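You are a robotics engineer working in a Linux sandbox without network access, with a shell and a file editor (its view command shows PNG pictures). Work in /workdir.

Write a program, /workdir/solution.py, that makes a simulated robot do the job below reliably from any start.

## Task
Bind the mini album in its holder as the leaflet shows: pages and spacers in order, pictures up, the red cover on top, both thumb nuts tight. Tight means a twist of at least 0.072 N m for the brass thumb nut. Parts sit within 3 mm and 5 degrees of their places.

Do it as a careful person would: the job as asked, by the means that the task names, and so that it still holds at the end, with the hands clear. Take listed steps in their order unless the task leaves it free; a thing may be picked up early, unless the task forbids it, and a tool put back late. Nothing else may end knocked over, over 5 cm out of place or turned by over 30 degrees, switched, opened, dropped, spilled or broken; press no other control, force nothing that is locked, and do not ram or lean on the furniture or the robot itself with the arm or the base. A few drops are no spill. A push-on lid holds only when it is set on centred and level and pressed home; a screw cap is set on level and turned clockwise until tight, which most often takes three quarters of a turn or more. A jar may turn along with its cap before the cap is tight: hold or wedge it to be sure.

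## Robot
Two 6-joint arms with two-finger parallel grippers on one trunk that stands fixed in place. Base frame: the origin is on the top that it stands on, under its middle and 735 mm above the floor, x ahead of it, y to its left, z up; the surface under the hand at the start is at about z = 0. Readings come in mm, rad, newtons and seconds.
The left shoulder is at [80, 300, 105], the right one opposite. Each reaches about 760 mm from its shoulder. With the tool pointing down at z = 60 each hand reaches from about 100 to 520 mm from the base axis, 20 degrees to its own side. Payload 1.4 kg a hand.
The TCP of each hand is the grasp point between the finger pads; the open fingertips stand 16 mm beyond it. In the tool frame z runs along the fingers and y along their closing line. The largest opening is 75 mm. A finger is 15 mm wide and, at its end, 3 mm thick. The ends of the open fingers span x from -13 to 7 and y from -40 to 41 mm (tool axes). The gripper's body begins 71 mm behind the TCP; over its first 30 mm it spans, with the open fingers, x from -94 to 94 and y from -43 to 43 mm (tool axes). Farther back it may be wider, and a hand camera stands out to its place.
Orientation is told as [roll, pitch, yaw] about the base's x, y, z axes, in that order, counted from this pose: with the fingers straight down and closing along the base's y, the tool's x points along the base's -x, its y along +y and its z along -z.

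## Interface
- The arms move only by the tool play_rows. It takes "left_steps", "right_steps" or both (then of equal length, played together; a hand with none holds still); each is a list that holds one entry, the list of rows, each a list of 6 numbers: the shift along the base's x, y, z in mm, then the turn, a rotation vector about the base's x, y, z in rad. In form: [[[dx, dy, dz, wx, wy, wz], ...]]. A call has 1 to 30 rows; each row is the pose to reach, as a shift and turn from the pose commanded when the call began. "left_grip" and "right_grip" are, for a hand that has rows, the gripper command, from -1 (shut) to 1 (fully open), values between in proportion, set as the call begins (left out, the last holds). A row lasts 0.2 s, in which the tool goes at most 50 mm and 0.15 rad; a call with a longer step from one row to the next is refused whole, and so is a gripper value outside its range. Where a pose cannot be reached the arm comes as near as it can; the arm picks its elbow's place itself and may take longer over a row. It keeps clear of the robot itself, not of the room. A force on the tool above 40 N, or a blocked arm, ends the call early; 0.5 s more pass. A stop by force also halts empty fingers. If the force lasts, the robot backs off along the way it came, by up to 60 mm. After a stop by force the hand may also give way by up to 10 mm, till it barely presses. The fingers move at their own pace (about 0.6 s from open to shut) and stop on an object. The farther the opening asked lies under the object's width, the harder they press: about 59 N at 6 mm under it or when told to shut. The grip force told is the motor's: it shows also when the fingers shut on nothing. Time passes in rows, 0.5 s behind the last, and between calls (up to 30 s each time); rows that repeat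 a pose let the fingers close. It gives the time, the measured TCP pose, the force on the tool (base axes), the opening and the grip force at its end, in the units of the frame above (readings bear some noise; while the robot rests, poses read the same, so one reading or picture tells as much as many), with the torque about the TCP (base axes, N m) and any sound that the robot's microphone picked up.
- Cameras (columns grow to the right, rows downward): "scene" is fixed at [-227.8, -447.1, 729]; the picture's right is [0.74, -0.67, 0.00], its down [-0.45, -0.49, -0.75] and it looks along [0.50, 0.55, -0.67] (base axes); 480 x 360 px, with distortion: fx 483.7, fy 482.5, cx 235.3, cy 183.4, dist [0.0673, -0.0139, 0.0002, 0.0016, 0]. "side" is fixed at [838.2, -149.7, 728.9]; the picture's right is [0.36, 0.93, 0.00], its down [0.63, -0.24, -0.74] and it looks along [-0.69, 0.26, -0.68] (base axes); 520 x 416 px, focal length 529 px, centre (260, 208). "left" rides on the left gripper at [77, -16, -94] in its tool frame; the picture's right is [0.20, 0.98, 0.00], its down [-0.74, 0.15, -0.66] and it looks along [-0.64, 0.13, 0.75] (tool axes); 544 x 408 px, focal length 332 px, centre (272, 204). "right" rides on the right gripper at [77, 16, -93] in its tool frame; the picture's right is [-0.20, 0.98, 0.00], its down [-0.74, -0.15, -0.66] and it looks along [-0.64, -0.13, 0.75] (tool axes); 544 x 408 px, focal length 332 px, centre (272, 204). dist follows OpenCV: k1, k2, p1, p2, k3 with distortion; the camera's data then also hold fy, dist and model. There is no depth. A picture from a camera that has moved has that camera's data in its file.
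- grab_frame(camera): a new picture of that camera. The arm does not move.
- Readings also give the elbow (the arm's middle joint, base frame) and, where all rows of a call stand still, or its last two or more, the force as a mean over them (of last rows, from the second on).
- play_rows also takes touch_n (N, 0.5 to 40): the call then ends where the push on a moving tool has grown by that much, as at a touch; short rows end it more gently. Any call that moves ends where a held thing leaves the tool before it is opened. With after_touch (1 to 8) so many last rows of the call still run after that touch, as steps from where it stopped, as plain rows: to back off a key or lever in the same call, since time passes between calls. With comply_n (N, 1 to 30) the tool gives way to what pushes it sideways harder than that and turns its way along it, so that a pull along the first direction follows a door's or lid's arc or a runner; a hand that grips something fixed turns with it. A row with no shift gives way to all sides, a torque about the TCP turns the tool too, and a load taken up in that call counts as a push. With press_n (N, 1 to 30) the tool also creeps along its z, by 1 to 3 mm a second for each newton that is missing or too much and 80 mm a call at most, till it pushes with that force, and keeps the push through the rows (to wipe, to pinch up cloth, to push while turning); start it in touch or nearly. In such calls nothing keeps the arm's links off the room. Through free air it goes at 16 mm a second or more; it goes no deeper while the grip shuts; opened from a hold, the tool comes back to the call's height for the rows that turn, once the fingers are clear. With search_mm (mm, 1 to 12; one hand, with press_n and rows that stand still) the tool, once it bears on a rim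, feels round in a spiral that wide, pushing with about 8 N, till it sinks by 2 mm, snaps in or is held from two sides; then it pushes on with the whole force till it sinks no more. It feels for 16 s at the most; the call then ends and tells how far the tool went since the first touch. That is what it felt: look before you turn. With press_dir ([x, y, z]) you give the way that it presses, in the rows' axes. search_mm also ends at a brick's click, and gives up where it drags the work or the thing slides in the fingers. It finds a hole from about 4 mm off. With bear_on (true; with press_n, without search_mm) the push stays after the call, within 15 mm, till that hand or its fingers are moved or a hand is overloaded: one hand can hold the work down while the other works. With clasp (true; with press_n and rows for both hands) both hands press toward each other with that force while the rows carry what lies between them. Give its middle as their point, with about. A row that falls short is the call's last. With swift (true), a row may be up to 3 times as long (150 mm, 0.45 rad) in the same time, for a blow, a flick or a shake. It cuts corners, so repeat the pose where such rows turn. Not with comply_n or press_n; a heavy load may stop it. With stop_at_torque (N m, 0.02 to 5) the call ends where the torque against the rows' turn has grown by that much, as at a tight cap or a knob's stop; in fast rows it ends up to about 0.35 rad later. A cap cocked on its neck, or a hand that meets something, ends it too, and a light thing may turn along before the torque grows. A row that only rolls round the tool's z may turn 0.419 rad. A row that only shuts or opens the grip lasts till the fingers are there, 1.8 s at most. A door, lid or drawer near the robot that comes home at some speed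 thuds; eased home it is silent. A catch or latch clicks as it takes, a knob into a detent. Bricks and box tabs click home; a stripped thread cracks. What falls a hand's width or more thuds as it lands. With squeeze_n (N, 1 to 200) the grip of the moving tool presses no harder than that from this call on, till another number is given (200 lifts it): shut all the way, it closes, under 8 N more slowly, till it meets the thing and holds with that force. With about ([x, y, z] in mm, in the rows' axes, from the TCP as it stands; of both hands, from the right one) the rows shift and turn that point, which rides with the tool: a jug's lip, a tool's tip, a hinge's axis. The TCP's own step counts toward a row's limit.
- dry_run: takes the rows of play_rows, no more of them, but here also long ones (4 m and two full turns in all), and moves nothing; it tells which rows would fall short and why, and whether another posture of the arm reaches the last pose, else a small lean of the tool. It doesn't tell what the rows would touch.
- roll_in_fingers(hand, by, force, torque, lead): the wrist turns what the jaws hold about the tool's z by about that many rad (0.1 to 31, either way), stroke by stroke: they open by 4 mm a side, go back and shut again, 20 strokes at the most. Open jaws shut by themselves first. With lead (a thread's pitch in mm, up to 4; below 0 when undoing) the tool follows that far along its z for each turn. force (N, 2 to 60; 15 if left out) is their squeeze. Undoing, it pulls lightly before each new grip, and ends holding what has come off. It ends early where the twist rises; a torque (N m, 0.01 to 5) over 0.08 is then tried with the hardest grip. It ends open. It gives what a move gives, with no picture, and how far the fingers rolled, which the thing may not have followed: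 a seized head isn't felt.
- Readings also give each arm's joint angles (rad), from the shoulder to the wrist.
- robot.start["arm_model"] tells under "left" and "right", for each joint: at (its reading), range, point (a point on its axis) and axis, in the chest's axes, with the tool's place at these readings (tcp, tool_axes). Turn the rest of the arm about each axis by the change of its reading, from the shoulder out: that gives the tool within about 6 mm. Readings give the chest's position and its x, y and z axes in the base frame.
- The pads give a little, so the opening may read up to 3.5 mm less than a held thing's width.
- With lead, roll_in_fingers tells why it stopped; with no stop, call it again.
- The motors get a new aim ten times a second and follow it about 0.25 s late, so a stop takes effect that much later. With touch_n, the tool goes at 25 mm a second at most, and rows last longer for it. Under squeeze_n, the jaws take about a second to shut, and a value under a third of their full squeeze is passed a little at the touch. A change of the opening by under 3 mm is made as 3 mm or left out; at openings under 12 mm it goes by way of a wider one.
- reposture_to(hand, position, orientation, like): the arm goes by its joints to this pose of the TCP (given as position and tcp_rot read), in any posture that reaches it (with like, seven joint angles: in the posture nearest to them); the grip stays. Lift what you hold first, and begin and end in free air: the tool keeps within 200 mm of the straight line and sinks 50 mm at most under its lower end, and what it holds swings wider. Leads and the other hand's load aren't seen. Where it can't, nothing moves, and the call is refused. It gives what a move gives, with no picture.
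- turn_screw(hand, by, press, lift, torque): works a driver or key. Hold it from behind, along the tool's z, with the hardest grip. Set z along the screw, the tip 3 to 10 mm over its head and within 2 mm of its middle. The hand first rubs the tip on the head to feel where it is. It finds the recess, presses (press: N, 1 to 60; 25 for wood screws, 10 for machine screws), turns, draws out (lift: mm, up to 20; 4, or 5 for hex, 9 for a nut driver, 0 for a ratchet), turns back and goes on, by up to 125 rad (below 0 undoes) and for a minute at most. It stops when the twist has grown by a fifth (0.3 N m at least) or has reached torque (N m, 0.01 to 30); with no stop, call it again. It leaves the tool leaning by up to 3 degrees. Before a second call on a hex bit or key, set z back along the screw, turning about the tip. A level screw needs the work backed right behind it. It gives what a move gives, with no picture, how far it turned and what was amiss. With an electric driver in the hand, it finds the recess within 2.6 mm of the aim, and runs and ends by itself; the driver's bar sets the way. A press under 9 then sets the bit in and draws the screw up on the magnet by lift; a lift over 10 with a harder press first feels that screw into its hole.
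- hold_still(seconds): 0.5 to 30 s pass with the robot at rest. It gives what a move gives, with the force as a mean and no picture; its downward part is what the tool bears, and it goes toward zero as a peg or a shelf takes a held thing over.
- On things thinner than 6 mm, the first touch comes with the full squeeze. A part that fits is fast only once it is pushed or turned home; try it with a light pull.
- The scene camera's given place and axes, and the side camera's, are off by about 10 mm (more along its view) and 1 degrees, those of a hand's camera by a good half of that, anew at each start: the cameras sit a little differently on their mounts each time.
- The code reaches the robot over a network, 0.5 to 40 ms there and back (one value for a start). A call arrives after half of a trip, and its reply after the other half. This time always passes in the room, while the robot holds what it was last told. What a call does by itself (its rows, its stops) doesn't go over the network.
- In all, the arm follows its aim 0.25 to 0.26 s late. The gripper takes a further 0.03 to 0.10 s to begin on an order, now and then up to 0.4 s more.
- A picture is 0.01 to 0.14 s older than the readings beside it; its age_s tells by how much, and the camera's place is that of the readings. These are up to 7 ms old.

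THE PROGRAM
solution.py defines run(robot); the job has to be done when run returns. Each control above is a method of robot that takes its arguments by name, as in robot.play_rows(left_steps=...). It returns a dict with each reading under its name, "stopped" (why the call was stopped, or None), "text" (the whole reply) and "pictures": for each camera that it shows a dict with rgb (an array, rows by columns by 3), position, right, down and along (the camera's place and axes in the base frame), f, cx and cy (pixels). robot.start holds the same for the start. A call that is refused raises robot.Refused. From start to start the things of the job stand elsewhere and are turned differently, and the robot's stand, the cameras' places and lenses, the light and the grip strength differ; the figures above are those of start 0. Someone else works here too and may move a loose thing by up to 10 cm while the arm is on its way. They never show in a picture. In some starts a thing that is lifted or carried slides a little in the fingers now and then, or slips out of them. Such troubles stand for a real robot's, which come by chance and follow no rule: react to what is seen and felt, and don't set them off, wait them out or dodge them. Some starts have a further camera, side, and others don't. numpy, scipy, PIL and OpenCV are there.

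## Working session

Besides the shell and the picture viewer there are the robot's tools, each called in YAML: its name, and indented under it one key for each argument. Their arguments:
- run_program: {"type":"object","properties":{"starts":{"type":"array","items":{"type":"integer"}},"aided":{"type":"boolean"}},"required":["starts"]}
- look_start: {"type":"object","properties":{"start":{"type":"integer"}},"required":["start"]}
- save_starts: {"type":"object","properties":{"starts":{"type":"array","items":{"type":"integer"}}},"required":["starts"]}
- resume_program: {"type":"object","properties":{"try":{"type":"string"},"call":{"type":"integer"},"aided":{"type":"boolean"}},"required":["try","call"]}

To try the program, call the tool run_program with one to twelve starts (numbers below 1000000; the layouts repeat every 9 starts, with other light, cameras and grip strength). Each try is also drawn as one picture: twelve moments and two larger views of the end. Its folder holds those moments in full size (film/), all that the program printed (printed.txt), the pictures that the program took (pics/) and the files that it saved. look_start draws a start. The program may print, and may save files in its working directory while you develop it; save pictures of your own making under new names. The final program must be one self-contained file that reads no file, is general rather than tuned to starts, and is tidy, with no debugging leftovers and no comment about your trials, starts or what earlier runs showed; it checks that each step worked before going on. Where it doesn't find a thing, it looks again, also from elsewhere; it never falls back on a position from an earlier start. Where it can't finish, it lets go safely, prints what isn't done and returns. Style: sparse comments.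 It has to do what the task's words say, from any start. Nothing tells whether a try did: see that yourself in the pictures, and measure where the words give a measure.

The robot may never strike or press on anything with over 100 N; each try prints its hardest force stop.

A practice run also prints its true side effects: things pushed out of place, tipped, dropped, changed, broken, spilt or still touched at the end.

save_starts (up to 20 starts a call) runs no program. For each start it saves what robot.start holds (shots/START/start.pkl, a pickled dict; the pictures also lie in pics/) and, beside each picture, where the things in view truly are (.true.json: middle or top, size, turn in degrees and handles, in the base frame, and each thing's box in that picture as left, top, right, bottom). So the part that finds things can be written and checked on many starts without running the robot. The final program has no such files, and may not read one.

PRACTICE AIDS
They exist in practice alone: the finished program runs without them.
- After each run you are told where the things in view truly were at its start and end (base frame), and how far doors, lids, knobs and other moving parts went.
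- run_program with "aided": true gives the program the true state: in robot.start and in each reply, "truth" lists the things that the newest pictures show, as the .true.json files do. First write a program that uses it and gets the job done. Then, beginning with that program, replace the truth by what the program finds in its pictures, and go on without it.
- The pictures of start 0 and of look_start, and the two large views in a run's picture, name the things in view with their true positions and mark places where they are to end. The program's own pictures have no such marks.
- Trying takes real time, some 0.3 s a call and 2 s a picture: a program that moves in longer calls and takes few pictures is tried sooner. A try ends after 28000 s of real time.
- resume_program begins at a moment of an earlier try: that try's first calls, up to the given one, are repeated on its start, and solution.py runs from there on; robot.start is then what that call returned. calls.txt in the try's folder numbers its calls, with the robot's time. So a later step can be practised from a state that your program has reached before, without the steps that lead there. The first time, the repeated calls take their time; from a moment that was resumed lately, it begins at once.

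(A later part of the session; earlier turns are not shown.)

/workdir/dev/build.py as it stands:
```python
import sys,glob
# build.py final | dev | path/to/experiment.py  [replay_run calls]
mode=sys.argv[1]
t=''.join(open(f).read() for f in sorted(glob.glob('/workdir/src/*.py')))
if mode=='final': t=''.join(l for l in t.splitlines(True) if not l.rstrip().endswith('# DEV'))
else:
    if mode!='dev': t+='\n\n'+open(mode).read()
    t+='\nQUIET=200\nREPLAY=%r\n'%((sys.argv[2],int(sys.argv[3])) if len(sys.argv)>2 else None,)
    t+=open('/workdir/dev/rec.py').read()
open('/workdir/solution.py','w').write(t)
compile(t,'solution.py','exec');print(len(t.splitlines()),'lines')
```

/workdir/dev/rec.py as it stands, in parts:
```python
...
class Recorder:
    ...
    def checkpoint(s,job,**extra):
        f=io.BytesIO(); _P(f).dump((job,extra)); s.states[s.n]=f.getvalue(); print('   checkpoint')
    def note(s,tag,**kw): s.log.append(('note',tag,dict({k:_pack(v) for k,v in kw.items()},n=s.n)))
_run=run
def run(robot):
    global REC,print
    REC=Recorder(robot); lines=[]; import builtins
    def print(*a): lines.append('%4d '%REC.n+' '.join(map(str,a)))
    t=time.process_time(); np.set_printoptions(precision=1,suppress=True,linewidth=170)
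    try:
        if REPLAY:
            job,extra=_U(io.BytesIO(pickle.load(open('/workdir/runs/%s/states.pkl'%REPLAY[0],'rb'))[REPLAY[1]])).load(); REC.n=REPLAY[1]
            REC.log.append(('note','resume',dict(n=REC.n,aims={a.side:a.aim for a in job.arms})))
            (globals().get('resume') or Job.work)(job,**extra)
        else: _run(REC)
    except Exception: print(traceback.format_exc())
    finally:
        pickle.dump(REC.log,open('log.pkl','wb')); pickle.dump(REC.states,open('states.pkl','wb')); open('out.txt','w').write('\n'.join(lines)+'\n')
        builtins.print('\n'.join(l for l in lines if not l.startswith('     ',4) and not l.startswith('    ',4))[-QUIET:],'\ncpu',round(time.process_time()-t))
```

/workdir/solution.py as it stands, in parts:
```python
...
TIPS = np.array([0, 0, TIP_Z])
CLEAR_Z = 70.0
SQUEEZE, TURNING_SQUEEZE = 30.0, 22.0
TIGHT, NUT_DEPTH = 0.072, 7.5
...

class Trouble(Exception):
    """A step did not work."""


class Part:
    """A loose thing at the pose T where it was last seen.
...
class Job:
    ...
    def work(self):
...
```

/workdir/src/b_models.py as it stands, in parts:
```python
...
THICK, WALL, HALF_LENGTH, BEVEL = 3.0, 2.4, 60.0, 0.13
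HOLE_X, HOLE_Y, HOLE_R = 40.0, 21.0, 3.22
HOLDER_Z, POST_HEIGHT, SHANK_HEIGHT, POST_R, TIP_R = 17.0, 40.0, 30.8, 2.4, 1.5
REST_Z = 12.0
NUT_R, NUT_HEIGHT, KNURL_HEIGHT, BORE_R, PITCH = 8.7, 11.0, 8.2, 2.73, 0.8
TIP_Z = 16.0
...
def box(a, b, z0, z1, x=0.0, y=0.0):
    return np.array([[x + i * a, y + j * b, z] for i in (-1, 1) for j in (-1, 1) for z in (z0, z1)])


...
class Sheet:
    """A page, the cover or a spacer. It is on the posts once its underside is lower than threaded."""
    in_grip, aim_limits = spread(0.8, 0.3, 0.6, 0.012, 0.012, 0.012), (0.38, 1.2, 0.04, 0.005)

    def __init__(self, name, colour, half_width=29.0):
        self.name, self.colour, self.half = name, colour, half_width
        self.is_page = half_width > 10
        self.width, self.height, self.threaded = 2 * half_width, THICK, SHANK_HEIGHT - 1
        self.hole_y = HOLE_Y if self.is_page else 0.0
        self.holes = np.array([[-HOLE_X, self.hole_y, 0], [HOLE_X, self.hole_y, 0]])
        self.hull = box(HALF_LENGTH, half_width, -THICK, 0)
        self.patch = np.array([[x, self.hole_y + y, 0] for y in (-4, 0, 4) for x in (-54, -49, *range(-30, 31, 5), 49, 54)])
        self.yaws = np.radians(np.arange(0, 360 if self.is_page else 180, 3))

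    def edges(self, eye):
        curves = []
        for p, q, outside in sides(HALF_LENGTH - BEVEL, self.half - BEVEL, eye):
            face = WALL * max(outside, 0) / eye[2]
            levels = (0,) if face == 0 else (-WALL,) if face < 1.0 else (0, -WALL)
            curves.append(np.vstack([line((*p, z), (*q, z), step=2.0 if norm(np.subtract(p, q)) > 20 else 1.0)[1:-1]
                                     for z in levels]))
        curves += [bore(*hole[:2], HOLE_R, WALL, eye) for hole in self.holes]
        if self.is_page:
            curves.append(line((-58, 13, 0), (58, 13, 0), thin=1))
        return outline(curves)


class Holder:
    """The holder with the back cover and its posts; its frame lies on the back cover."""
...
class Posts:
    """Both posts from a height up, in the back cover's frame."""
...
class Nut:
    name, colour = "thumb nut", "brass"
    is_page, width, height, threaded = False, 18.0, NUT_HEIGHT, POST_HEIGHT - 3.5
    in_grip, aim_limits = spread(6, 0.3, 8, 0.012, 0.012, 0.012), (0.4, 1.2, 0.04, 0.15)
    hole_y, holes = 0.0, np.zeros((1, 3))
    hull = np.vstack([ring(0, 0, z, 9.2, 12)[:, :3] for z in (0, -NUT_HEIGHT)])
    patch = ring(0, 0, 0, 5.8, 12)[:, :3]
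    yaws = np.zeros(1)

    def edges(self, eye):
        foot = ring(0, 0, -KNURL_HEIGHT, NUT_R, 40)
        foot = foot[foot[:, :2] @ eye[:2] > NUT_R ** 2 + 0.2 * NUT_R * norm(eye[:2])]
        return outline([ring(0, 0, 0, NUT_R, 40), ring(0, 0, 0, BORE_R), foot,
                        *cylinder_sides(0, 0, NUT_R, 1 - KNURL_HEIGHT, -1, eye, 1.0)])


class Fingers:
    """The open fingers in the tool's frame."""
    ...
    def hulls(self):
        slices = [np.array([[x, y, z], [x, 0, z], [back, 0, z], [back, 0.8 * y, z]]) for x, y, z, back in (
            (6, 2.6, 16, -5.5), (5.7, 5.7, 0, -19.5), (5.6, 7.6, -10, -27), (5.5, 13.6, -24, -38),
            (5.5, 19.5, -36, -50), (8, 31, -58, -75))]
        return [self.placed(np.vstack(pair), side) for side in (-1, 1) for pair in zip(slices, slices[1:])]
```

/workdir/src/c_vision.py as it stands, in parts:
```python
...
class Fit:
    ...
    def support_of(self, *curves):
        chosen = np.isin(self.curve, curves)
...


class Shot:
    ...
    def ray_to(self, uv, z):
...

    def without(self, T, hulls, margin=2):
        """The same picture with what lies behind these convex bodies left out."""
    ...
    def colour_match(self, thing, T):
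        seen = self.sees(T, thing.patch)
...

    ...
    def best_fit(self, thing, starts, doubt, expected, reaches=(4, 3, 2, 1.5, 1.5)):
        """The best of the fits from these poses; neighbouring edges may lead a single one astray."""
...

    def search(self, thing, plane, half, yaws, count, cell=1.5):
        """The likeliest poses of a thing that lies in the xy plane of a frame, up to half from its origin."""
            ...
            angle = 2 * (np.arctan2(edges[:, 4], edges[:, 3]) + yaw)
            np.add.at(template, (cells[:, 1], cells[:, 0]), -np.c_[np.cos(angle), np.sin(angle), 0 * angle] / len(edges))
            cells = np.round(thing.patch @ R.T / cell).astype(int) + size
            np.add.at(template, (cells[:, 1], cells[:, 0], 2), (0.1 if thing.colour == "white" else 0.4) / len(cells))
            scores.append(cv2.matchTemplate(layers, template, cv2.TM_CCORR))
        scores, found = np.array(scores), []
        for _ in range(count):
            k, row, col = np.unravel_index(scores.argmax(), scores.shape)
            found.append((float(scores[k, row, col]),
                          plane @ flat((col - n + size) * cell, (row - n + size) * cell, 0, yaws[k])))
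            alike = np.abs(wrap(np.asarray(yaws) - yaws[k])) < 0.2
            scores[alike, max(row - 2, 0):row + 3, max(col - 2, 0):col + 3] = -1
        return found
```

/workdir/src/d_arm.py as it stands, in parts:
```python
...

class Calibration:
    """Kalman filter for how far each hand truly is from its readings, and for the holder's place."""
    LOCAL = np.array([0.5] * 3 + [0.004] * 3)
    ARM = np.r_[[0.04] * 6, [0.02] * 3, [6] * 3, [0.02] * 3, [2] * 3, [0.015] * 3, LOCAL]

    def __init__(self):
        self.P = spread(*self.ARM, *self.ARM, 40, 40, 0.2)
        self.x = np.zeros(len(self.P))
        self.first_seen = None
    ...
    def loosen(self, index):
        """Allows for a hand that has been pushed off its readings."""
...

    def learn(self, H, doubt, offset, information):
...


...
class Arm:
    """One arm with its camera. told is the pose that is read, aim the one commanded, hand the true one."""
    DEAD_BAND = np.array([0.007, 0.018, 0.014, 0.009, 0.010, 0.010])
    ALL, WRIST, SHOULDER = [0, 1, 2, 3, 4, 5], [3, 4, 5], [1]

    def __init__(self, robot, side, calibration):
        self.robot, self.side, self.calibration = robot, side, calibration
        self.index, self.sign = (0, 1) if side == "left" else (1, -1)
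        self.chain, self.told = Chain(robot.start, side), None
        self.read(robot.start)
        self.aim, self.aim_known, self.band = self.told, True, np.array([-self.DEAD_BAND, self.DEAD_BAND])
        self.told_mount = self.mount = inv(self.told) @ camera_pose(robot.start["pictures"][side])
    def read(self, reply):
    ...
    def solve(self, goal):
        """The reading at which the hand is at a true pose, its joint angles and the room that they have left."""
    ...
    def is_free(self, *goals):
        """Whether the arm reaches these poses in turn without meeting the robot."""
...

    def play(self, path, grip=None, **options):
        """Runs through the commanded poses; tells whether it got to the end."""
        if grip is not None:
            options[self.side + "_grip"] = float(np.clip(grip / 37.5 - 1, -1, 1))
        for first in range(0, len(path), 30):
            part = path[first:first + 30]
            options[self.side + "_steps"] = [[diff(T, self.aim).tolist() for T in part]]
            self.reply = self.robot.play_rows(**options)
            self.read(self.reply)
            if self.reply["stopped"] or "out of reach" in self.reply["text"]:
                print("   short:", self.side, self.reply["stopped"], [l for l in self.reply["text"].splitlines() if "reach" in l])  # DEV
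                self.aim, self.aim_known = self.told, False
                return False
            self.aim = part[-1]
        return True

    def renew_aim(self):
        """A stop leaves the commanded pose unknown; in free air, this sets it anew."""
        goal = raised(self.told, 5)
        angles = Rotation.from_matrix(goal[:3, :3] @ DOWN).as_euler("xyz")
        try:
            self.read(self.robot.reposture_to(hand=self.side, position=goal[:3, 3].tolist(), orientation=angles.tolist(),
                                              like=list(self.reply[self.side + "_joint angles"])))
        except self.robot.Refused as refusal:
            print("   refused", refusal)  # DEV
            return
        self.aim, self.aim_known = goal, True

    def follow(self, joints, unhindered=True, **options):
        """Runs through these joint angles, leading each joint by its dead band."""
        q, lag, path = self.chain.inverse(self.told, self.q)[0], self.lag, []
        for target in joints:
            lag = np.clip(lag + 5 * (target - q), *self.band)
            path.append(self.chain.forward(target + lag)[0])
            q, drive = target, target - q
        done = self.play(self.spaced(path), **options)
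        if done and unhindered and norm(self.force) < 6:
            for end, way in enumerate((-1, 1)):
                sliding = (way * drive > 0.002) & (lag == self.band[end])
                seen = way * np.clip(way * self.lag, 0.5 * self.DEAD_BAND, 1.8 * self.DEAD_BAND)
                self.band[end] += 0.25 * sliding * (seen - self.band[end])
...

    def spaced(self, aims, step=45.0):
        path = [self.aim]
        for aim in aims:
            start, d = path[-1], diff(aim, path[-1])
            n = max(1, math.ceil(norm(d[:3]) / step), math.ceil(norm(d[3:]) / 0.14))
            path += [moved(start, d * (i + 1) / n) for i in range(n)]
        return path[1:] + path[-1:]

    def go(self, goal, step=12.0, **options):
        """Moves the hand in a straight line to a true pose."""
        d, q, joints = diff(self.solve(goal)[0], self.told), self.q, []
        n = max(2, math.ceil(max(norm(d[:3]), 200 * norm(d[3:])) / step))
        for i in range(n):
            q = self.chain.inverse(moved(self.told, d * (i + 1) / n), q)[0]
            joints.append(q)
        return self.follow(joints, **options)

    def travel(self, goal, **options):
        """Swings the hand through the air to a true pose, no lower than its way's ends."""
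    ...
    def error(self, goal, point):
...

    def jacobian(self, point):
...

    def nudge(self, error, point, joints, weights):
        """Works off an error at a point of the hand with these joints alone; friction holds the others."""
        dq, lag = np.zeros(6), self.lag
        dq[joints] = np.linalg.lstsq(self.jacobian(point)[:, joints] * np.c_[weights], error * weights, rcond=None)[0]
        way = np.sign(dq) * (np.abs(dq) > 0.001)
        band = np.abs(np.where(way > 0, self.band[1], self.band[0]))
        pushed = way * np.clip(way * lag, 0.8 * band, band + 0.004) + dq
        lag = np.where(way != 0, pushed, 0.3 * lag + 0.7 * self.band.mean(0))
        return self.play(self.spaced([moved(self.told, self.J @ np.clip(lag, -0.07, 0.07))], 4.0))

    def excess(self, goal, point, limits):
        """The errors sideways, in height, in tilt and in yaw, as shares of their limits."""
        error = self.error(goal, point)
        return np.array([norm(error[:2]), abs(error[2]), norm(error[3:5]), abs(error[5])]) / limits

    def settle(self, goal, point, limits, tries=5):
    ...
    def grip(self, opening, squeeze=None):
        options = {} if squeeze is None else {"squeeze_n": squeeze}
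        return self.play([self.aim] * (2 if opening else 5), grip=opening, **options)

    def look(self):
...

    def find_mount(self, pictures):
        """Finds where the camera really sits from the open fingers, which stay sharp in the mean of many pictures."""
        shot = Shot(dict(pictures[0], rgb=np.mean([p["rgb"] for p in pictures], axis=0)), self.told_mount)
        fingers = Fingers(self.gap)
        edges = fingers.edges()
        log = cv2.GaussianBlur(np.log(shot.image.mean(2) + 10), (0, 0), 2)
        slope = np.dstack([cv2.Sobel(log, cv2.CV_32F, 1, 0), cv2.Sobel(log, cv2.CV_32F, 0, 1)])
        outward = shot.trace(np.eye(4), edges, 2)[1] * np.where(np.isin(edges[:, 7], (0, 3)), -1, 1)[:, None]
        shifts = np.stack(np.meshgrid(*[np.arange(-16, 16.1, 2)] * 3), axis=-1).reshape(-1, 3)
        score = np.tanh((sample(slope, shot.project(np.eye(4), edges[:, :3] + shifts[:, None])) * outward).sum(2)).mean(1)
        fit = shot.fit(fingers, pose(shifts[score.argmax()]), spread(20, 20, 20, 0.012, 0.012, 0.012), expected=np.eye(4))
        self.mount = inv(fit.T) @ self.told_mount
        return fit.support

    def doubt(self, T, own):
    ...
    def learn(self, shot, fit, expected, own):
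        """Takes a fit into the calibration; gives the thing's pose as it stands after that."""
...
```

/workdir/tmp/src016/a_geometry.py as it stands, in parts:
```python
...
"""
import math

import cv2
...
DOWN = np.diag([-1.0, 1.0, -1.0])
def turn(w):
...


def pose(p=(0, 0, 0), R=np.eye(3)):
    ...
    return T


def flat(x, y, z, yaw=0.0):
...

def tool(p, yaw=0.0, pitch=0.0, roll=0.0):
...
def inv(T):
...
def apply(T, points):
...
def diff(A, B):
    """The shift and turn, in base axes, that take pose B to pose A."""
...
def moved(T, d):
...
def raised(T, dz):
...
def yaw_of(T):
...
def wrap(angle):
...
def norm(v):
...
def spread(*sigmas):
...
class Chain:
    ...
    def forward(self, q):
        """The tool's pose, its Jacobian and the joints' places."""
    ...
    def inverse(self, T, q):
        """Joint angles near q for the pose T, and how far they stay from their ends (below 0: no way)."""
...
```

```bash
cd /workdir && cp -r src tmp/src_022 && python3 - <<'E'
p='src/d_arm.py';t=open(p).read()
t=t.replace('''class Calibration:''','''class Trouble(Exception):
    """A step did not work."""


class Calibration:''',1)
a=t.index('    def play(self, path'); b=t.index('    def spaced(self')
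t=t[:a]+'''    def play(self, path, grip=None, **options):
        """Runs through the commanded poses."""
        if grip is not None:
            options[self.side + "_grip"] = float(np.clip(grip / 37.5 - 1, -1, 1))
        for first in range(0, len(path), 30):
            part = path[first:first + 30]
            options[self.side + "_steps"] = [[diff(T, self.aim).tolist() for T in part]]
            self.reply = self.robot.play_rows(**options)
            self.read(self.reply)
            if self.reply["stopped"] or "out of reach" in self.reply["text"]:
                print("   short:", self.side, self.reply["stopped"], [l for l in self.reply["text"].splitlines() if "reach" in l])  # DEV
                self.aim, self.aim_known = self.told, False
                raise Trouble(f"the {self.side} arm stopped short")
            self.aim = part[-1]

    def renew_aim(self):
        """A stop leaves the commanded pose unknown; in free air, this sets it anew."""
        goal = raised(self.told, 5)
        angles = Rotation.from_matrix(goal[:3, :3] @ DOWN).as_euler("xyz")
        self.read(self.robot.reposture_to(hand=self.side, position=goal[:3, 3].tolist(), orientation=angles.tolist(),
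                                          like=list(self.reply[self.side + "_joint angles"])))
        self.aim, self.aim_known = goal, True

    def within_range(self, q):
        return np.clip(q, self.chain.range[:, 0] + 0.015, self.chain.range[:, 1] - 0.015)

    def follow(self, joints, unhindered=True, **options):
        """Runs through these joint angles, leading each joint by its dead band."""
        q, lag, path = self.chain.inverse(self.told, self.q)[0], self.lag, []
        for target in joints:
            lag = np.clip(lag + 5 * (target - q), *self.band)
            path.append(self.chain.forward(self.within_range(target + lag))[0])
            q, drive = target, target - q
        self.play(self.spaced(path), **options)
        if unhindered and norm(self.force) < 6:
            for end, way in enumerate((-1, 1)):
                sliding = (way * drive > 0.002) & (lag == self.band[end])
                seen = way * np.clip(way * self.lag, 0.5 * self.DEAD_BAND, 1.8 * self.DEAD_BAND)
                self.band[end] += 0.25 * sliding * (seen - self.band[end])

'''+t[b:]
t=t.replace("        return self.follow(joints, **options)","        self.follow(joints, **options)")
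a=t.index('    def nudge(self'); b=t.index('    def excess(self')
t=t[:a]+'''    def joint_steps(self, error, point, joints, weights):
        dq = np.zeros(6)
        dq[joints] = np.linalg.lstsq(self.jacobian(point)[:, joints] * np.c_[weights], error * weights, rcond=None)[0]
        return dq

    def lead_for(self, dq):
        """How far the command has to lead the joints to turn them by dq; the others rest within their dead bands."""
        way, lag = np.sign(dq) * (np.abs(dq) > 0.001), self.lag
        band = np.abs(np.where(way > 0, self.band[1], self.band[0]))
        pushed = way * np.clip(way * lag, 0.8 * band, band + 0.004) + dq
        return np.where(way != 0, pushed, 0.3 * lag + 0.7 * self.band.mean(0))

    def lead_by(self, leads, step):
        leads = self.within_range(self.q + np.clip(leads, -0.07, 0.07)) - self.q
        self.play(self.spaced([moved(self.told, self.J @ lead) for lead in leads], step))

    def nudge(self, error, point, joints, weights):
        """Works off an error at a point of the hand with these joints alone; friction holds the others."""
        self.lead_by([self.lead_for(self.joint_steps(error, point, joints, weights))], 4.0)

    def lift(self, dz, point):
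        self.nudge(dz * self.UP, point, self.SHOULDER, self.UP)

    def rub(self, error, point):
        """Presses down with the shoulder while the wrist rocks a point to and fro round its goal, along the hand's x."""
        lead, before, leads = self.lead_for(self.joint_steps(error, point, self.SHOULDER, self.UP)), 0, []
        for way in (1, -1, 0):
            dq = self.joint_steps(error + np.r_[1.7 * way * self.hand[:3, 0], 0, 0, 0], point, self.WRIST, [1, 1, 0, 0, 0, 40])
            leads.append(np.r_[lead[:3], (dq + np.where(dq > before, self.band[1], self.band[0]))[3:]])
            before = dq
        self.lead_by(leads, 1.6)

'''+t[b:]
t=t.replace("ALL, WRIST, SHOULDER = [0, 1, 2, 3, 4, 5], [3, 4, 5], [1]","ALL, WRIST, SHOULDER, UP = [0, 1, 2, 3, 4, 5], [3, 4, 5], [1], np.eye(6)[2]")
t=t.replace("        return self.play([self.aim] * (2","        self.play([self.aim] * (2")
open(p,'w').write(t)

p='src/b_models.py';t=open(p).read()
t=t.replace("2 * half_width, THICK, SHANK_HEIGHT - 1\n","2 * half_width, THICK, SHANK_HEIGHT - 1.2\n")
t=t.replace("REST_Z = 12.0\n","REST_Z = 9.0\n")
t=t.replace("        self.is_page = half_width > 10\n","        self.is_page, self.ground = half_width > 10, REST_Z\n")
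t=t.replace("is_page, width, height, threaded = False, 18.0, NUT_HEIGHT, POST_HEIGHT - 3.5","is_page, ground, width, height, threaded = False, 0.0, 18.0, NUT_HEIGHT, POST_HEIGHT - 3.5")
open(p,'w').write(t)
E
cat > src/e_job.py <<'E'


# ---------------------------------------------------------------- the job

SPACER, COVER, NUT = Sheet("spacer", "brown", 8.0), Sheet("red cover", "red"), Nut()
ORDER = [Sheet("blue page", "blue"), SPACER, Sheet("yellow page", "yellow"), SPACER, Sheet("pink page", "pink"), SPACER,
         Sheet("green page", "green"), SPACER, Sheet("title page", "white"), COVER]
POSTS = np.array([[-HOLE_X, HOLE_Y], [HOLE_X, HOLE_Y]])
FULL, THREAD_START = THICK * len(ORDER), 34.7
TIPS = np.array([0, 0, TIP_Z])
CLEAR_Z = 70.0
SQUEEZE, TURNING_SQUEEZE = 30.0, 22.0
TIGHT, IDLE_TWIST, NUT_DEPTH = 0.072, 0.06, 7.5
LYING, ASTRAY = spread(6, 6, 0.3, 0.004, 0.004, 0.1), spread(6, 6, 5, 0.06, 0.06, 0.1)
TABLE = np.array([(x, y, REST_Z) for x in range(110, 490, 25) for y in range(-320, 490, 25)])
ASIDE = [np.array([x, y, 0]) for x, y in ((0, 0), (0.8, 0), (-0.8, 0), (0, 0.6), (0, -0.6), (1.5, 0.4), (-1.5, -0.4))]


class Part:
    """A loose thing at the pose T where it was last seen; it is astray if it may lie at any height and tilt.

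    held and grasped are its present and its first pose in the hand's frame; seat is its place
    in the back cover's frame, at height 0.
    """

    def __init__(self, thing, T, merit, astray, sightings):
        self.thing, self.T, self.merit, self.astray, self.sightings = thing, T, merit, astray, sightings
        self.held = self.grasped = self.yaw = None
        self.seat = flat(0, HOLE_Y - thing.hole_y, thing.height)

    @property
    def sure(self):
        """A picture on the leaflet may pass for a part, but not from two places."""
        return self.sightings > 1 and self.merit > 0.75

    @property
    def middle(self):
        """The point of the underside that lies between the holes, in the hand's frame."""
        return apply(self.held, self.thing.holes.mean(0) - (0, 0, self.thing.height))


def grip_pose(along, pitch, yaw, depth):
    """The hand in a part's frame, its lowest fingertip corner this far under the part's top."""
    return flat(0, 0, 0, yaw) @ tool((-along, 0, 5.7 * abs(math.sin(pitch)) - depth), 0, pitch) @ pose(-TIPS)


def opening_for(thing):
    return min(75, thing.width + 18)


def with_tips_at(hand, z):
    return raised(hand, z - apply(hand, TIPS)[2])


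def in_view(camera, points):
    """Which points show well, above the fingers."""
    x, y, z = apply(inv(camera), points).T
    return (np.abs(x) < np.minimum(0.62 * z, 140)) & (y > -0.5 * z) & (y < 0.03 * z)


class Job:
    def __init__(self, robot):
        self.robot, self.calibration, self.holder = robot, Calibration(), Holder()
        self.arms = [Arm(robot, side, self.calibration) for side in ("left", "right")]
        self.parts, self.vacated, self.todo, self.cover_shift = [], [], ORDER + [NUT, NUT], np.eye(4)
        self.busy = self.in_hand = self.on_posts = None
        self.rear, self.trouble_spot = 0.0, None

    @property
    def back_cover(self):
        return self.calibration.holder @ self.cover_shift

    def park(self, arm):
        arm.travel(tool((300, 330 * arm.sign, 120), 0, -0.1))

    def take_turn(self, arm):
        if self.busy not in (None, arm):
            self.park(self.busy)
        self.busy = arm

    # The holder

    def find_holder(self, arm, shot):
        centre = flat(*shot.ray_to(shot.centre - (0, 70), HOLDER_Z)[0])
        found = [shot.fit(self.holder, T, spread(15, 15, 15, 0.07, 0.07, 0.1), (9, 6, 4, 3, 2, 1.5, 1.5))
                 for lift in (0, -14, 14) for T in shot.search(self.holder, raised(centre, lift), 130, self.holder.yaws, 3, 2.5)]
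        fit = max(found, key=lambda f: f.support * min(f.visible, 0.6))
        print("   holder", arm.side, round(fit.support, 2), round(fit.visible, 2), fit.T[:3, 3])  # DEV
        if fit.support < 0.8 or fit.visible < 0.5:
            return False
        if self.calibration.first_seen is None:
            self.calibration.first_seen = flat(*fit.T[:2, 3], HOLDER_Z, yaw_of(fit.T))
        arm.learn(shot, fit, self.calibration.holder, None)
        return True

    def sight_holder(self, arm, shot, pushed=False):
        """Corrects the calibration by what shows of the holder."""
        if pushed:
            self.calibration.loosen(arm.index)
        expected = self.calibration.holder
        doubt = arm.doubt(expected, None)[1]
        view = shot.without(expected, [box(61, 30, 0, self.holder.stack)]) if self.holder.stack else shot
        if self.holder.stack == FULL:
            view = view.without(expected, [box(9, 9, FULL, POST_HEIGHT + 6, x, y) for x, y in POSTS])
        starts = [expected]
        if doubt[0, 0] + doubt[1, 1] > 3:
            starts += view.search(self.holder, expected, 14, np.radians([-3, -1.5, 0, 1.5, 3]), 2)
        fit = view.best_fit(self.holder, starts, doubt, expected)
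        if fit.support < 0.8 and not pushed:
            return self.sight_holder(arm, shot, True)
        self.robot.note("holder", arm=arm.side, shot=view, fit=fit, thing=self.holder.stack, off=diff(inv(expected) @ fit.T, np.eye(4)))  # DEV
        if fit.support > 0.65 and fit.good.sum() > 12:
            arm.learn(view, fit, expected, None)
            shot.T = view.T
        else: print("   holder not seen", round(fit.support, 2), fit.good.sum())  # DEV

    def sight_posts(self, shot, bare_from):
        """Finds where the back cover lies within its play in the holder."""
        posts, holder = Posts(bare_from), self.calibration.holder
        fit = shot.fit(posts, self.back_cover, spread(0.3, 0.3, 0.02, 0.001, 0.001, 0.003), (3, 2, 1.5, 1.5))
        self.robot.note("posts", shot=shot, fit=fit, thing=bare_from)  # DEV
        print("   posts", round(fit.support, 2), round(fit.visible, 2), diff(inv(holder) @ fit.T, np.eye(4))[[0, 1, 5]] * [1, 1, 1e3])  # DEV
        if fit.support > 0.7 and fit.visible > 0.4:
            self.cover_shift = flat(*np.clip((inv(holder) @ fit.T)[:2, 3], -0.6, 0.6), 0, yaw_of(inv(holder) @ fit.T))

    def get_bearings(self, arm):
        """Finds the camera's place on the hand, then the holder."""
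        self.take_turn(arm)
        pictures = []
        for x, y, pitch in ((330, 300, 0), (260, 290, 0.1), (300, 200, -0.1), (220, 160, 0.1)):
            arm.travel(tool((x, y * arm.sign, 125), 0, pitch), grip=75)
            arm.look()
            pictures.append(arm.picture)
        arm.find_mount(pictures)
        for aside in ((0, 0), (50, -30), (-20, -70), (50, 70), (-20, -150), (80, -130)):
            if self.calibration.first_seen is None:
                x, y = np.add((220, 70), aside)
            else:
                x, y, _ = apply(self.calibration.holder, (-45 + 0.3 * aside[0], 20 * arm.sign + 0.3 * aside[1], 0))
            arm.travel(tool((x, y, 115), 0, -0.1))
            if self.find_holder(arm, arm.look()):
                break
        else:
            raise Trouble("the holder was not found")
        for x, y, z, yaw in ((-55, 35, 100, 0.25), (-35, 0, 78, 0), (-60, 5, 80, -0.3)):
            arm.travel(self.calibration.holder @ tool((x, y * arm.sign, z), yaw * arm.sign, -0.1))
            self.sight_holder(arm, arm.look())

    # Finding the parts

    def spot(self, arm, shot, thing, starts, astray):
        """Fits a thing from each pose; gives merit, fit and that pose, the best first."""
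        found = []
        for T in starts:
            fit = shot.best_fit(thing, [T], arm.doubt(T, ASTRAY if astray else LYING)[1], T, (6, 4, 3, 2, 1.5))
            holes = fit.support_of(1) if thing is NUT else fit.support_of(4, 5)
            colour = shot.colour_match(thing, fit.T) + (0.3 if thing.is_page else 0.55)
            found.append(((0.7 * fit.support + 0.3 * holes) * min(1.0, 0.4 + fit.visible) * min(1.0, colour), fit, T))
        return sorted(found, key=lambda entry: -entry[0])

    def off_posts(self, thing, T):
        """How far a thing's holes are from the posts, seen from above."""
        holes = apply(inv(self.back_cover) @ T, thing.holes)[:, None, :2]
        return np.linalg.norm(holes - POSTS, axis=2).min(1).max()

    def is_loose(self, thing, T):
        """Whether a thing at this pose is neither on the posts nor within the holder."""
        x, y, z = apply(inv(self.back_cover), T[:3, 3])
        return self.off_posts(thing, T) > 5 and (abs(x) > 80 or abs(y) > 50 or z > 0)

    def gather(self, arm, shot, things, astray):
        """Notes the things of these kinds that a picture shows, and forgets doubtful ones that it should have shown."""
        x, y, _ = shot.ray_to(shot.centre - (0, 70), 0)[0]
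        unmet = [p for p in self.parts if p.thing in things and not p.sure and in_view(shot.T, p.T[:3, 3])]
        for thing in things:
            grounds = (0, REST_Z, HOLDER_Z + self.holder.stack) if astray else (thing.ground,)
            starts = [T for z in grounds for T in shot.search(thing, flat(x, y, z + thing.height), 150, thing.yaws, 5,
                                                               1.2 if thing is NUT else 2.0)]
            noted = []
            for merit, fit, start in self.spot(arm, shot, thing, starts, astray):
                self.robot.note("spot", arm=arm.side, thing=thing.name, merit=merit, T=fit.T, support=fit.support, visible=fit.visible)  # DEV
                near = [p for p in self.parts
                        if p.thing is thing and norm(p.T[:2, 3] - fit.T[:2, 3]) < (60 if thing.is_page else 22)]
                if merit < 0.6 or not self.is_loose(thing, fit.T) or any(p in noted for p in near):
                    continue
                T = arm.learn(shot, fit, start, LYING) if merit > 0.8 and thing.is_page and not astray else fit.T
                part = max(near + [Part(thing, T, merit, astray, 0)], key=lambda p: p.merit)
                part.sightings = 1 + sum(p.sightings for p in near)
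                self.parts = [p for p in self.parts if p not in near] + [part]
                noted.append(part)
            unmet = [p for p in unmet if p not in noted]
        self.parts = [p for p in self.parts if p not in unmet]

    def found(self, thing):
        return [part for part in self.parts if part.thing is thing and part.sure]

    def missing(self):
        return [thing for thing in dict.fromkeys(self.todo) if len(self.found(thing)) < self.todo.count(thing)]

    def outlooks(self, arm):
        """Poses, high over the things, from which an arm's camera looks over the table."""
        views = []
        for bearing in np.arange(-1.5, 1.6, 0.3):
            for reach in (180, 255, 330):
                x, y = arm.chain.point[0, :2] + reach * np.array([math.cos(bearing), math.sin(bearing)])
                if 160 < x < 340 and -30 < y * arm.sign < 440:
                    views += [tool((x, y, 115), bearing, -0.15) @ flat(0, 0, 0, roll) for roll in (-1.8, -0.9, 0, 0.9, 1.8)]
        return views

    def survey(self, astray):
        """Looks over the table until all parts are found, each time where most is left to see."""
        unseen = np.ones(len(TABLE))
        if self.trouble_spot is not None:
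            unseen += 4 * np.exp(-(np.linalg.norm(TABLE[:, :2] - self.trouble_spot, axis=1) / 110) ** 2)
        for arm in sorted(self.arms, key=lambda other: other is not self.busy):
            views, share = self.outlooks(arm), (TABLE[:, 1] - self.calibration.holder[1, 3]) * arm.sign > -60
            while views and self.missing():
                doubtful = [p.T[:3, 3] for p in self.parts if not p.sure and p.thing in self.missing()]
                points = np.vstack([TABLE] + doubtful)
                weights = np.r_[unseen * share, [30 * ((p[1] - self.calibration.holder[1, 3]) * arm.sign > -60) for p in doubtful]]
                gains = np.array([weights[in_view(view @ arm.mount, points)].sum() for view in views])
                if gains.max() < 8:
                    break
                ways = np.array([norm(diff(view, arm.hand) * ([1 / 200] * 3 + [0.4] * 3)) for view in views])
                view = views.pop(int((gains / (1 + 0.4 * ways)).argmax()))
                self.take_turn(arm)
                if arm.is_free(view):
                    arm.travel(view, grip=75)
                    shot = arm.look()
                    self.gather(arm, shot, self.missing(), astray)
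                    unseen[in_view(shot.T, TABLE)] *= 0.1
                    print("   view", arm.side, view[:2, 3], round(yaw_of(view), 1), round(gains.max()), [(p.thing.name[:3], p.sightings, round(p.merit, 2)) for p in self.parts if not p.sure], [t.name[:3] for t in self.missing()])  # DEV

    # Picking up

    def seat(self, part, height):
        """A part's pose on the posts, its underside this far over the back cover."""
        return raised(self.back_cover @ part.seat, height)

    def crowding(self, part, hand):
        """How near the open hand comes to the album, and how far it reaches out over what stands behind the parts."""
        points = apply(hand, np.vstack(Fingers(opening_for(part.thing)).hulls()))
        local = apply(inv(self.calibration.holder), points)
        room = min(np.linalg.norm(np.maximum(np.c_[np.abs(local[:, :2]), local[:, 2]] - corner, 0), axis=1).min()
                   for corner in ((77, 46, 0), (60, 29, self.holder.stack)))
        body = np.vstack([points, apply(hand, box(94, 43, -101, -71))])
        reach = (body[:, 0] - 0.7 * body[:, 2]).max() - self.rear
        return max(0, 10 - room) / 3 + max(0, reach - 12) / 10

    def grips(self, part):
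        """The ways to take a part, as cost, the part's yaw in its seat and the hand in the part's frame."""
        thing = part.thing
        if thing is NUT:
            return [(0, -yaw, grip_pose(0, 0, yaw, NUT_DEPTH)) for yaw in np.radians(np.arange(0, 360, 20))]
        alongs = {24: 0, 10: 0.8, -8: 1.6, -24: 2.0} if thing.is_page else {8: 0, -4: 0.6}
        depth = THICK + (0.4 if part.astray or thing is COVER else 1.5)
        return [(cost + 2 * abs(pitch + 0.05), 0 if thing.is_page else yaw, grip_pose(along, pitch, yaw, depth))
                for yaw in (0, math.pi) for along, cost in alongs.items() for pitch in (-0.35, -0.2, -0.1, 0, 0.15, 0.3, 0.45)]

    def can_reach(self, arm, hand):
        """Whether the hand gets down to a pose, with some leeway toward the robot."""
        inward = arm.chain.point[0, :2] - hand[:2, 3]
        nearer, above = pose(np.r_[8 * inward / norm(inward), 0]), with_tips_at(hand, CLEAR_Z)
        return arm.is_free(above, nearer @ above, nearer @ raised(hand, -4))

    def plan(self, part):
        """The arm and the grip that suit both where a part lies and the holder."""
        ranked = []
        for arm in self.arms:
            seat, shoulder = self.nut_seat(arm) if part.thing is NUT else part.seat, arm.chain.point[0, :2]
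            for cost, yaw, grip in self.grips(part):
                hand, room = part.T @ grip, float(norm(part.T[:2, 3] - shoulder) < 540)
                over = raised(self.back_cover @ seat, POST_HEIGHT + 10) @ flat(0, 0, 0, yaw) @ grip
                for goal in (over, with_tips_at(hand, CLEAR_Z), hand):
                    room = min(room, arm.solve(goal)[2]) if room > 0.04 else room
                if room > 0.04:
                    cost += norm(over[:2, 3] - shoulder) / 150 + max(0, norm(hand[:2, 3] - shoulder) - 380) / 70
                    cost += 0.15 * abs(arm.solve(hand)[1][5]) + 12 * max(0, 0.18 - room) + self.crowding(part, hand)
                    ranked.append((cost, arm, yaw, grip, seat))
        for cost, arm, yaw, grip, seat in sorted(ranked, key=lambda entry: entry[0]):
            self.take_turn(arm)
            if self.can_reach(arm, part.T @ grip):
                print(part.thing.name, arm.side, part.T[:3, 3], apply(grip, TIPS), "pitch", round(-math.asin(grip[0, 2]), 2), "cost", round(cost, 2), "crowding", round(self.crowding(part, part.T @ grip), 2))  # DEV
                part.T, part.seat = part.T @ flat(0, 0, 0, -yaw), seat
                return arm, flat(0, 0, 0, yaw) @ grip
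        raise Trouble(f"the {part.thing.name} is out of reach")

    def relocate(self, arm, part, half):
        """Finds a part again near where it was."""
        shot, thing = arm.look(), part.thing
        around = part.T if part.astray else flat(*part.T[:2, 3], thing.ground + thing.height, yaw_of(part.T))
        yaws = thing.yaws if thing is NUT else np.radians(np.arange(-half, half + 1, 2) * 0.7)
        merit, fit, start = self.spot(arm, shot, thing, shot.search(thing, around, half, yaws, 3), part.astray)[0]
        self.robot.note("part", arm=arm.side, shot=shot, fit=fit, thing=thing, merit=merit)  # DEV
        if merit < 0.5:
            self.vacated = []
            raise Trouble(f"the {thing.name} is not where it was")
        part.T = fit.T if part.astray else arm.learn(shot, fit, start, LYING)

    def pick(self, arm, part, grip):
        thing = part.thing
        arm.travel(with_tips_at(part.T @ grip, CLEAR_Z), grip=opening_for(thing))
        self.relocate(arm, part, 20)
        arm.go(raised(part.T @ grip, 16))
        self.relocate(arm, part, 5)
        limits = (1.2, 0.8, 0.02, 4 * thing.aim_limits[3])
        arm.settle(raised(part.T @ grip, 16), TIPS, (2.5, 3, 0.03, 1.5 * limits[3]))
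        arm.go(part.T @ grip, step=4)
        for _ in range(3):
            arm.settle(part.T @ grip, TIPS, limits)
            self.relocate(arm, part, 3)
            if arm.excess(part.T @ grip, TIPS, limits).max() < 1.3:
                break
        print("   grasp error", arm.error(part.T @ grip, TIPS) * [1, 1, 1, 1e3, 1e3, 1e3])  # DEV
        arm.grip(0, SQUEEZE)
        part.held = part.grasped = moved(inv(grip), diff(inv(arm.hand) @ part.T, inv(grip)) * (1, 0, 1, 1, 1, 0))
        self.in_hand = part
        arm.go(raised(arm.hand, 12), step=4)
        arm.go(with_tips_at(arm.hand, CLEAR_Z))
        self.sight_held(arm, part, arm.look())

    def holds(self, arm):
        return self.in_hand is not None and abs(arm.gap - self.in_hand.thing.width) < 5

    def sight_held(self, arm, part, shot):
        """Finds how a part sits in the fingers, also if it has slid or swung in them."""
        thing, expected = part.thing, arm.hand @ part.grasped
        fit = shot.best_fit(thing, [arm.hand @ part.held], thing.in_grip, expected)
        if fit.support < 0.8:
            starts = [arm.hand @ pose(TIPS + (x, 0, z), turn((0, swing, 0))) @ pose(-TIPS) @ part.held
                      for x in range(-9, 10, 3) for z in (0, 2) for swing in (-0.14, 0, 0.14)]
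            slid = max((shot.fit(thing, T, thing.in_grip + thing.sliding) for T in starts), key=lambda f: f.support * f.visible)
            print("   slid?", round(fit.support, 2), round(slid.support, 2), diff(inv(expected) @ slid.T, np.eye(4)) * [1, 1, 1, 1e3, 1e3, 1e3])  # DEV
            if slid.support > fit.support + 0.12:
                fit, part.grasped = slid, inv(arm.hand) @ slid.T
        self.robot.note("held", arm=arm.side, shot=shot, fit=fit, thing=thing, off=diff(inv(expected) @ fit.T, np.eye(4)))  # DEV
        if fit.support < 0.5 or not self.holds(arm):
            raise Trouble(f"the {thing.name} is not right in the fingers")
        part.held = inv(arm.hand) @ fit.T

    def put_down(self, arm, part, T):
        hand = raised(T, 1.5) @ inv(part.held)
        arm.travel(with_tips_at(hand, CLEAR_Z))
        arm.go(hand, step=8)
        arm.grip(opening_for(part.thing))
        self.in_hand = None
        self.parts.append(Part(part.thing, T, part.merit, part.astray, part.sightings))
        arm.go(with_tips_at(arm.hand, CLEAR_Z), step=8)

    def take(self, thing):
        """Picks up a part. A page that can only be had by its far end is first moved to a free place on a rest."""
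        for second_grip in (False, True):
            part = max(self.found(thing), key=lambda p: p.merit)
            self.parts.remove(part)
            arm, grip = self.plan(part)
            self.pick(arm, part, grip)
            reach = [norm(T[:2, 3] - arm.chain.point[0, :2]) for T in self.vacated]
            places = [i for i in np.argsort(reach) if 190 < reach[i] < 480] if apply(grip, TIPS)[0] > 5 and not second_grip else []
            place = next((i for i in places if thing.is_page and self.can_reach(arm, self.vacated[i] @ inv(part.held))), None)
            if place is None:
                self.vacated += [part.T] if thing.is_page and not part.astray else []
                return arm, part
            self.put_down(arm, part, self.vacated.pop(place))

    # Threading

    def sight_both(self, arm, part, pushed=False):
        """Looks at the held part and the holder; gives the picture."""
        shot = arm.look()
        self.sight_held(arm, part, shot)
        self.sight_holder(arm, shot.without(arm.hand @ part.held, [part.thing.hull], 3), pushed)
        shot.T = arm.hand @ arm.mount
        return shot

    def hand_for(self, part, height, shift=(0, 0, 0)):
        return pose(shift) @ self.seat(part, height) @ inv(part.held)

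    def heights(self, arm, part):
        """How far the lower rims of a held part's holes are over the back cover."""
        return apply(inv(self.back_cover) @ arm.hand @ part.held, part.thing.holes)[:, 2] - part.thing.height

    def poised(self, arm, part, step, height, aside):
        """The hand at a height from which a dip of the shoulder alone centres the holes at a step of the posts."""
        twist = arm.jacobian(part.middle)[:, 1]
        twist, level = twist / twist[2], self.hand_for(part, step)
        centre = apply(level, part.middle)
        tilt = turn(twist[3:] * (height - part.thing.threaded - 1))
        return pose(centre + twist[:3] * (height - step) + aside, tilt) @ pose(-centre) @ level

    def dip(self, arm, part, height):
        for _ in range(3):
            drop = self.heights(arm, part).mean() - height
            if drop > 1.2:
                arm.lift(-min(drop, 7), part.middle)

    def thread(self, arm, part):
        """Works a part over the posts' tips, and a sheet then over the step where their shanks begin.

        At each step it aims and dips; a part that catches is rubbed to and fro twice before it is lifted and aimed anew.
        """
        thing = part.thing
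        arm.travel(self.hand_for(part, POST_HEIGHT + 20) if thing is NUT else self.hand_for(part, POST_HEIGHT + 12, (-12, -42, 0)))
        shot = self.sight_both(arm, part)
        self.sight_posts(shot.without(arm.hand @ part.held, [thing.hull]), self.holder.stack + 2)
        if arm.solve(self.hand_for(part, POST_HEIGHT))[2] < 0.02:
            raise Trouble(f"the {thing.name} has swung too far in the fingers")
        arm.go(self.poised(arm, part, POST_HEIGHT, POST_HEIGHT + 8, 0), step=8)
        arm.settle(self.poised(arm, part, POST_HEIGHT, POST_HEIGHT + 5, 0), part.middle, (1, 1.5, 0.03, 2 * thing.aim_limits[3]), 3)
        catches, pressed_at, touched, looks = {POST_HEIGHT: 0, SHANK_HEIGHT: 0}, None, False, 0
        for _ in range(80):
            shot = self.sight_both(arm, part, touched)
            heights, looks = self.heights(arm, part), looks + 1
            print("   at", (apply(inv(self.back_cover) @ arm.hand @ part.held, thing.holes) - apply(part.seat, thing.holes)).ravel(), arm.force, pressed_at or "")  # DEV
            if heights.max() < thing.threaded and self.off_posts(thing, arm.hand @ part.held) < 3:
                print("  through", *catches.values())  # DEV
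                return
            step = POST_HEIGHT if thing is NUT or heights.max() > POST_HEIGHT - 1.5 else SHANK_HEIGHT
            catches[step] += pressed_at == step
            if catches[step] == 3 * len(ASIDE):
                break
            aside, under = ASIDE[catches[step] // 3], step - (5.5 if step == POST_HEIGHT else 3.3)
            if heights.max() < 34 and thing is not NUT:
                self.sight_posts(shot, heights.max() + THICK + 1)
            if pressed_at == step and catches[step] % 3:
                arm.rub(arm.error(self.hand_for(part, max(under, step - 4), aside), part.middle), part.middle)
                continue
            height = np.clip(heights.mean(), step + 2.2 + np.ptp(heights) / 2, step + (6 if step == POST_HEIGHT else 4.5))
            goal = self.poised(arm, part, step, height, aside)
            leeway = (1 if step == POST_HEIGHT else 1.5) + 0.2 * looks
            print("     excess", arm.excess(goal, part.middle, thing.aim_limits))  # DEV
            if pressed_at != step and arm.excess(goal, part.middle, thing.aim_limits).max() < leeway:
                self.dip(arm, part, under)
                pressed_at, touched, looks = step, True, 0
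                continue
            if pressed_at == step:
                arm.lift(step + 3.5 - heights.mean(), part.middle)
            arm.settle(goal, part.middle, thing.aim_limits, 6)
            pressed_at = None
        raise Trouble(f"the {thing.name} does not go onto the posts")

    def lay(self, arm, part):
        """Lowers a threaded sheet until the fingertips are just over the stack, and lets it go."""
        height = self.holder.stack + (3.5 if part.thing.is_page else 6)
        if self.heights(arm, part).mean() > height + 2:
            arm.go(self.hand_for(part, height, (0, -0.3, 0)), step=3)
        arm.grip(part.thing.width + 10)
        self.in_hand = None
        arm.go(with_tips_at(arm.hand, CLEAR_Z), step=8)

    def is_seated(self, arm, part):
        """Whether a sheet lies in its place on the stack, as seen from up to three places."""
        below = self.holder.stack
        self.holder.stack = below + THICK
        for view in (None, (-45, 15, 0), (-35, -15, 0)):
            if view:
                arm.travel(self.back_cover @ tool(np.add(view, (0, 0, 80)), 0, -0.1), grip=75)
            shot = arm.look()
            self.sight_holder(arm, shot, True)
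            self.sight_posts(shot, below + THICK + 2)
            expected = self.seat(part, below)
            fit = shot.best_fit(part.thing, [expected], spread(0.7, 0.7, 1, 0.02, 0.02, 0.01), expected)
            off = diff(fit.T, expected)
            self.robot.note("seated", arm=arm.side, shot=shot, fit=fit, thing=part.thing)  # DEV
            print("   seated", round(fit.support, 2), round(shot.colour_match(part.thing, fit.T), 2), off * [1, 1, 1, 1e3, 1e3, 1e3])  # DEV
            if fit.support > 0.65 and shot.colour_match(part.thing, fit.T) > 0.4 and abs(off[2]) < 1.8 and norm(off[3:]) < 0.06:
                return True
        self.holder.stack = below
        return False

    def rub_home(self, arm):
        """Rubs a sheet that hangs on the posts down with the shut fingers."""
        hand = self.back_cover @ flat(0, HOLE_Y, 0) @ grip_pose(0, -0.1, 0, 0)
        arm.travel(with_tips_at(hand, CLEAR_Z), grip=0)
        for height in np.arange(POST_HEIGHT + THICK, self.holder.stack, -4):
            arm.go(raised(hand, height), step=4)
            if arm.error(raised(hand, height), TIPS)[2] < -5:
                break
            arm.rub(arm.error(raised(hand, height - 3), TIPS), TIPS)
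        arm.go(with_tips_at(arm.hand, CLEAR_Z), step=8)

    def check_sheet(self, arm, part):
        if not self.is_seated(arm, part):
            self.rub_home(arm)
            if not self.is_seated(arm, part):
                self.on_posts = None
                raise Trouble(f"the {part.thing.name} is not in its place")

    # Nuts

    def stroke(self, arm, post):
        """The yaws between which a hand turns the nut on a post."""
        x, y, _ = apply(inv(self.back_cover), arm.chain.point[0])
        middle = math.atan2(HOLE_Y - y, post - x)
        return middle + 1.5, middle - 1.5

    def nut_seat(self, arm):
        """The next post, at a yaw from which the camera sees the holder's near corner."""
        post = POSTS[self.todo.count(NUT) % 2, 0]
        first, last = self.stroke(arm, post)
        outward = first + wrap(math.atan2(-HOLE_X, -post) - first + 1.5) - 1.5
        return flat(post, HOLE_Y, NUT_HEIGHT, np.clip(outward, last + 0.7, first))

    def swing(self, arm, part, yaw, height):
        """Turns the hand round the post to a yaw."""
        joints = []
        for part.yaw in np.linspace(part.yaw, yaw, 2 + int(abs(yaw - part.yaw) / 0.13))[1:]:
            part.seat = flat(*part.seat[:3, 3], part.yaw)
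            joints.append(arm.solve(self.hand_for(part, height))[1])
        arm.follow(joints, unhindered=arm.gap > NUT.width + 4)

    def sight_nut(self, arm, part, height, sure):
        """Looks at a nut on its post and gives its height; where that is sure, the nut serves as a landmark."""
        shot = arm.look()
        self.sight_holder(arm, shot, True)
        expected = self.seat(part, height)
        own = spread(0.3, 0.3, 0.6 if sure else 3, 0.01, 0.01, 0.01)
        starts = [raised(expected, dz) for dz in (0, -2, 2)]
        fit = shot.best_fit(NUT, starts, arm.doubt(expected, own)[1], expected, (6, 4, 3, 2, 1.5))
        self.robot.note("nut", arm=arm.side, shot=shot, fit=fit, thing=NUT)  # DEV
        print("   nut", round(fit.support, 2), "expected", round(height, 1), diff(inv(expected) @ fit.T, np.eye(4))[:3], arm.error(self.hand_for(part, height), TIPS)[:3])  # DEV
        if fit.support < 0.5:
            raise Trouble("the thumb nut is not on its post")
        return height + (inv(expected) @ arm.learn(shot, fit, expected, own))[2, 3]

    def grip_nut(self, arm, part, height, squeeze):
        self.sight_nut(arm, part, height, True)
        arm.settle(self.hand_for(part, height), TIPS, (1.0, 1.2, 0.03, 0.1), 4)
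        arm.grip(0, squeeze)

    def return_to_nut(self, arm, part):
        """Takes hold of a nut that was left on its post, and gives its height."""
        part.held, self.on_posts = inv(grip_pose(0, 0, 0, NUT_DEPTH)), None
        arm.travel(with_tips_at(self.hand_for(part, FULL), CLEAR_Z + 5), grip=opening_for(NUT) - 4)
        height = np.clip(self.sight_nut(arm, part, (FULL + THREAD_START) / 2, False), FULL, THREAD_START)
        self.on_posts = part
        arm.go(self.hand_for(part, height), step=4)
        self.grip_nut(arm, part, height, TURNING_SQUEEZE)
        return height

    def twists_hard(self, arm, part, last, height, idle):
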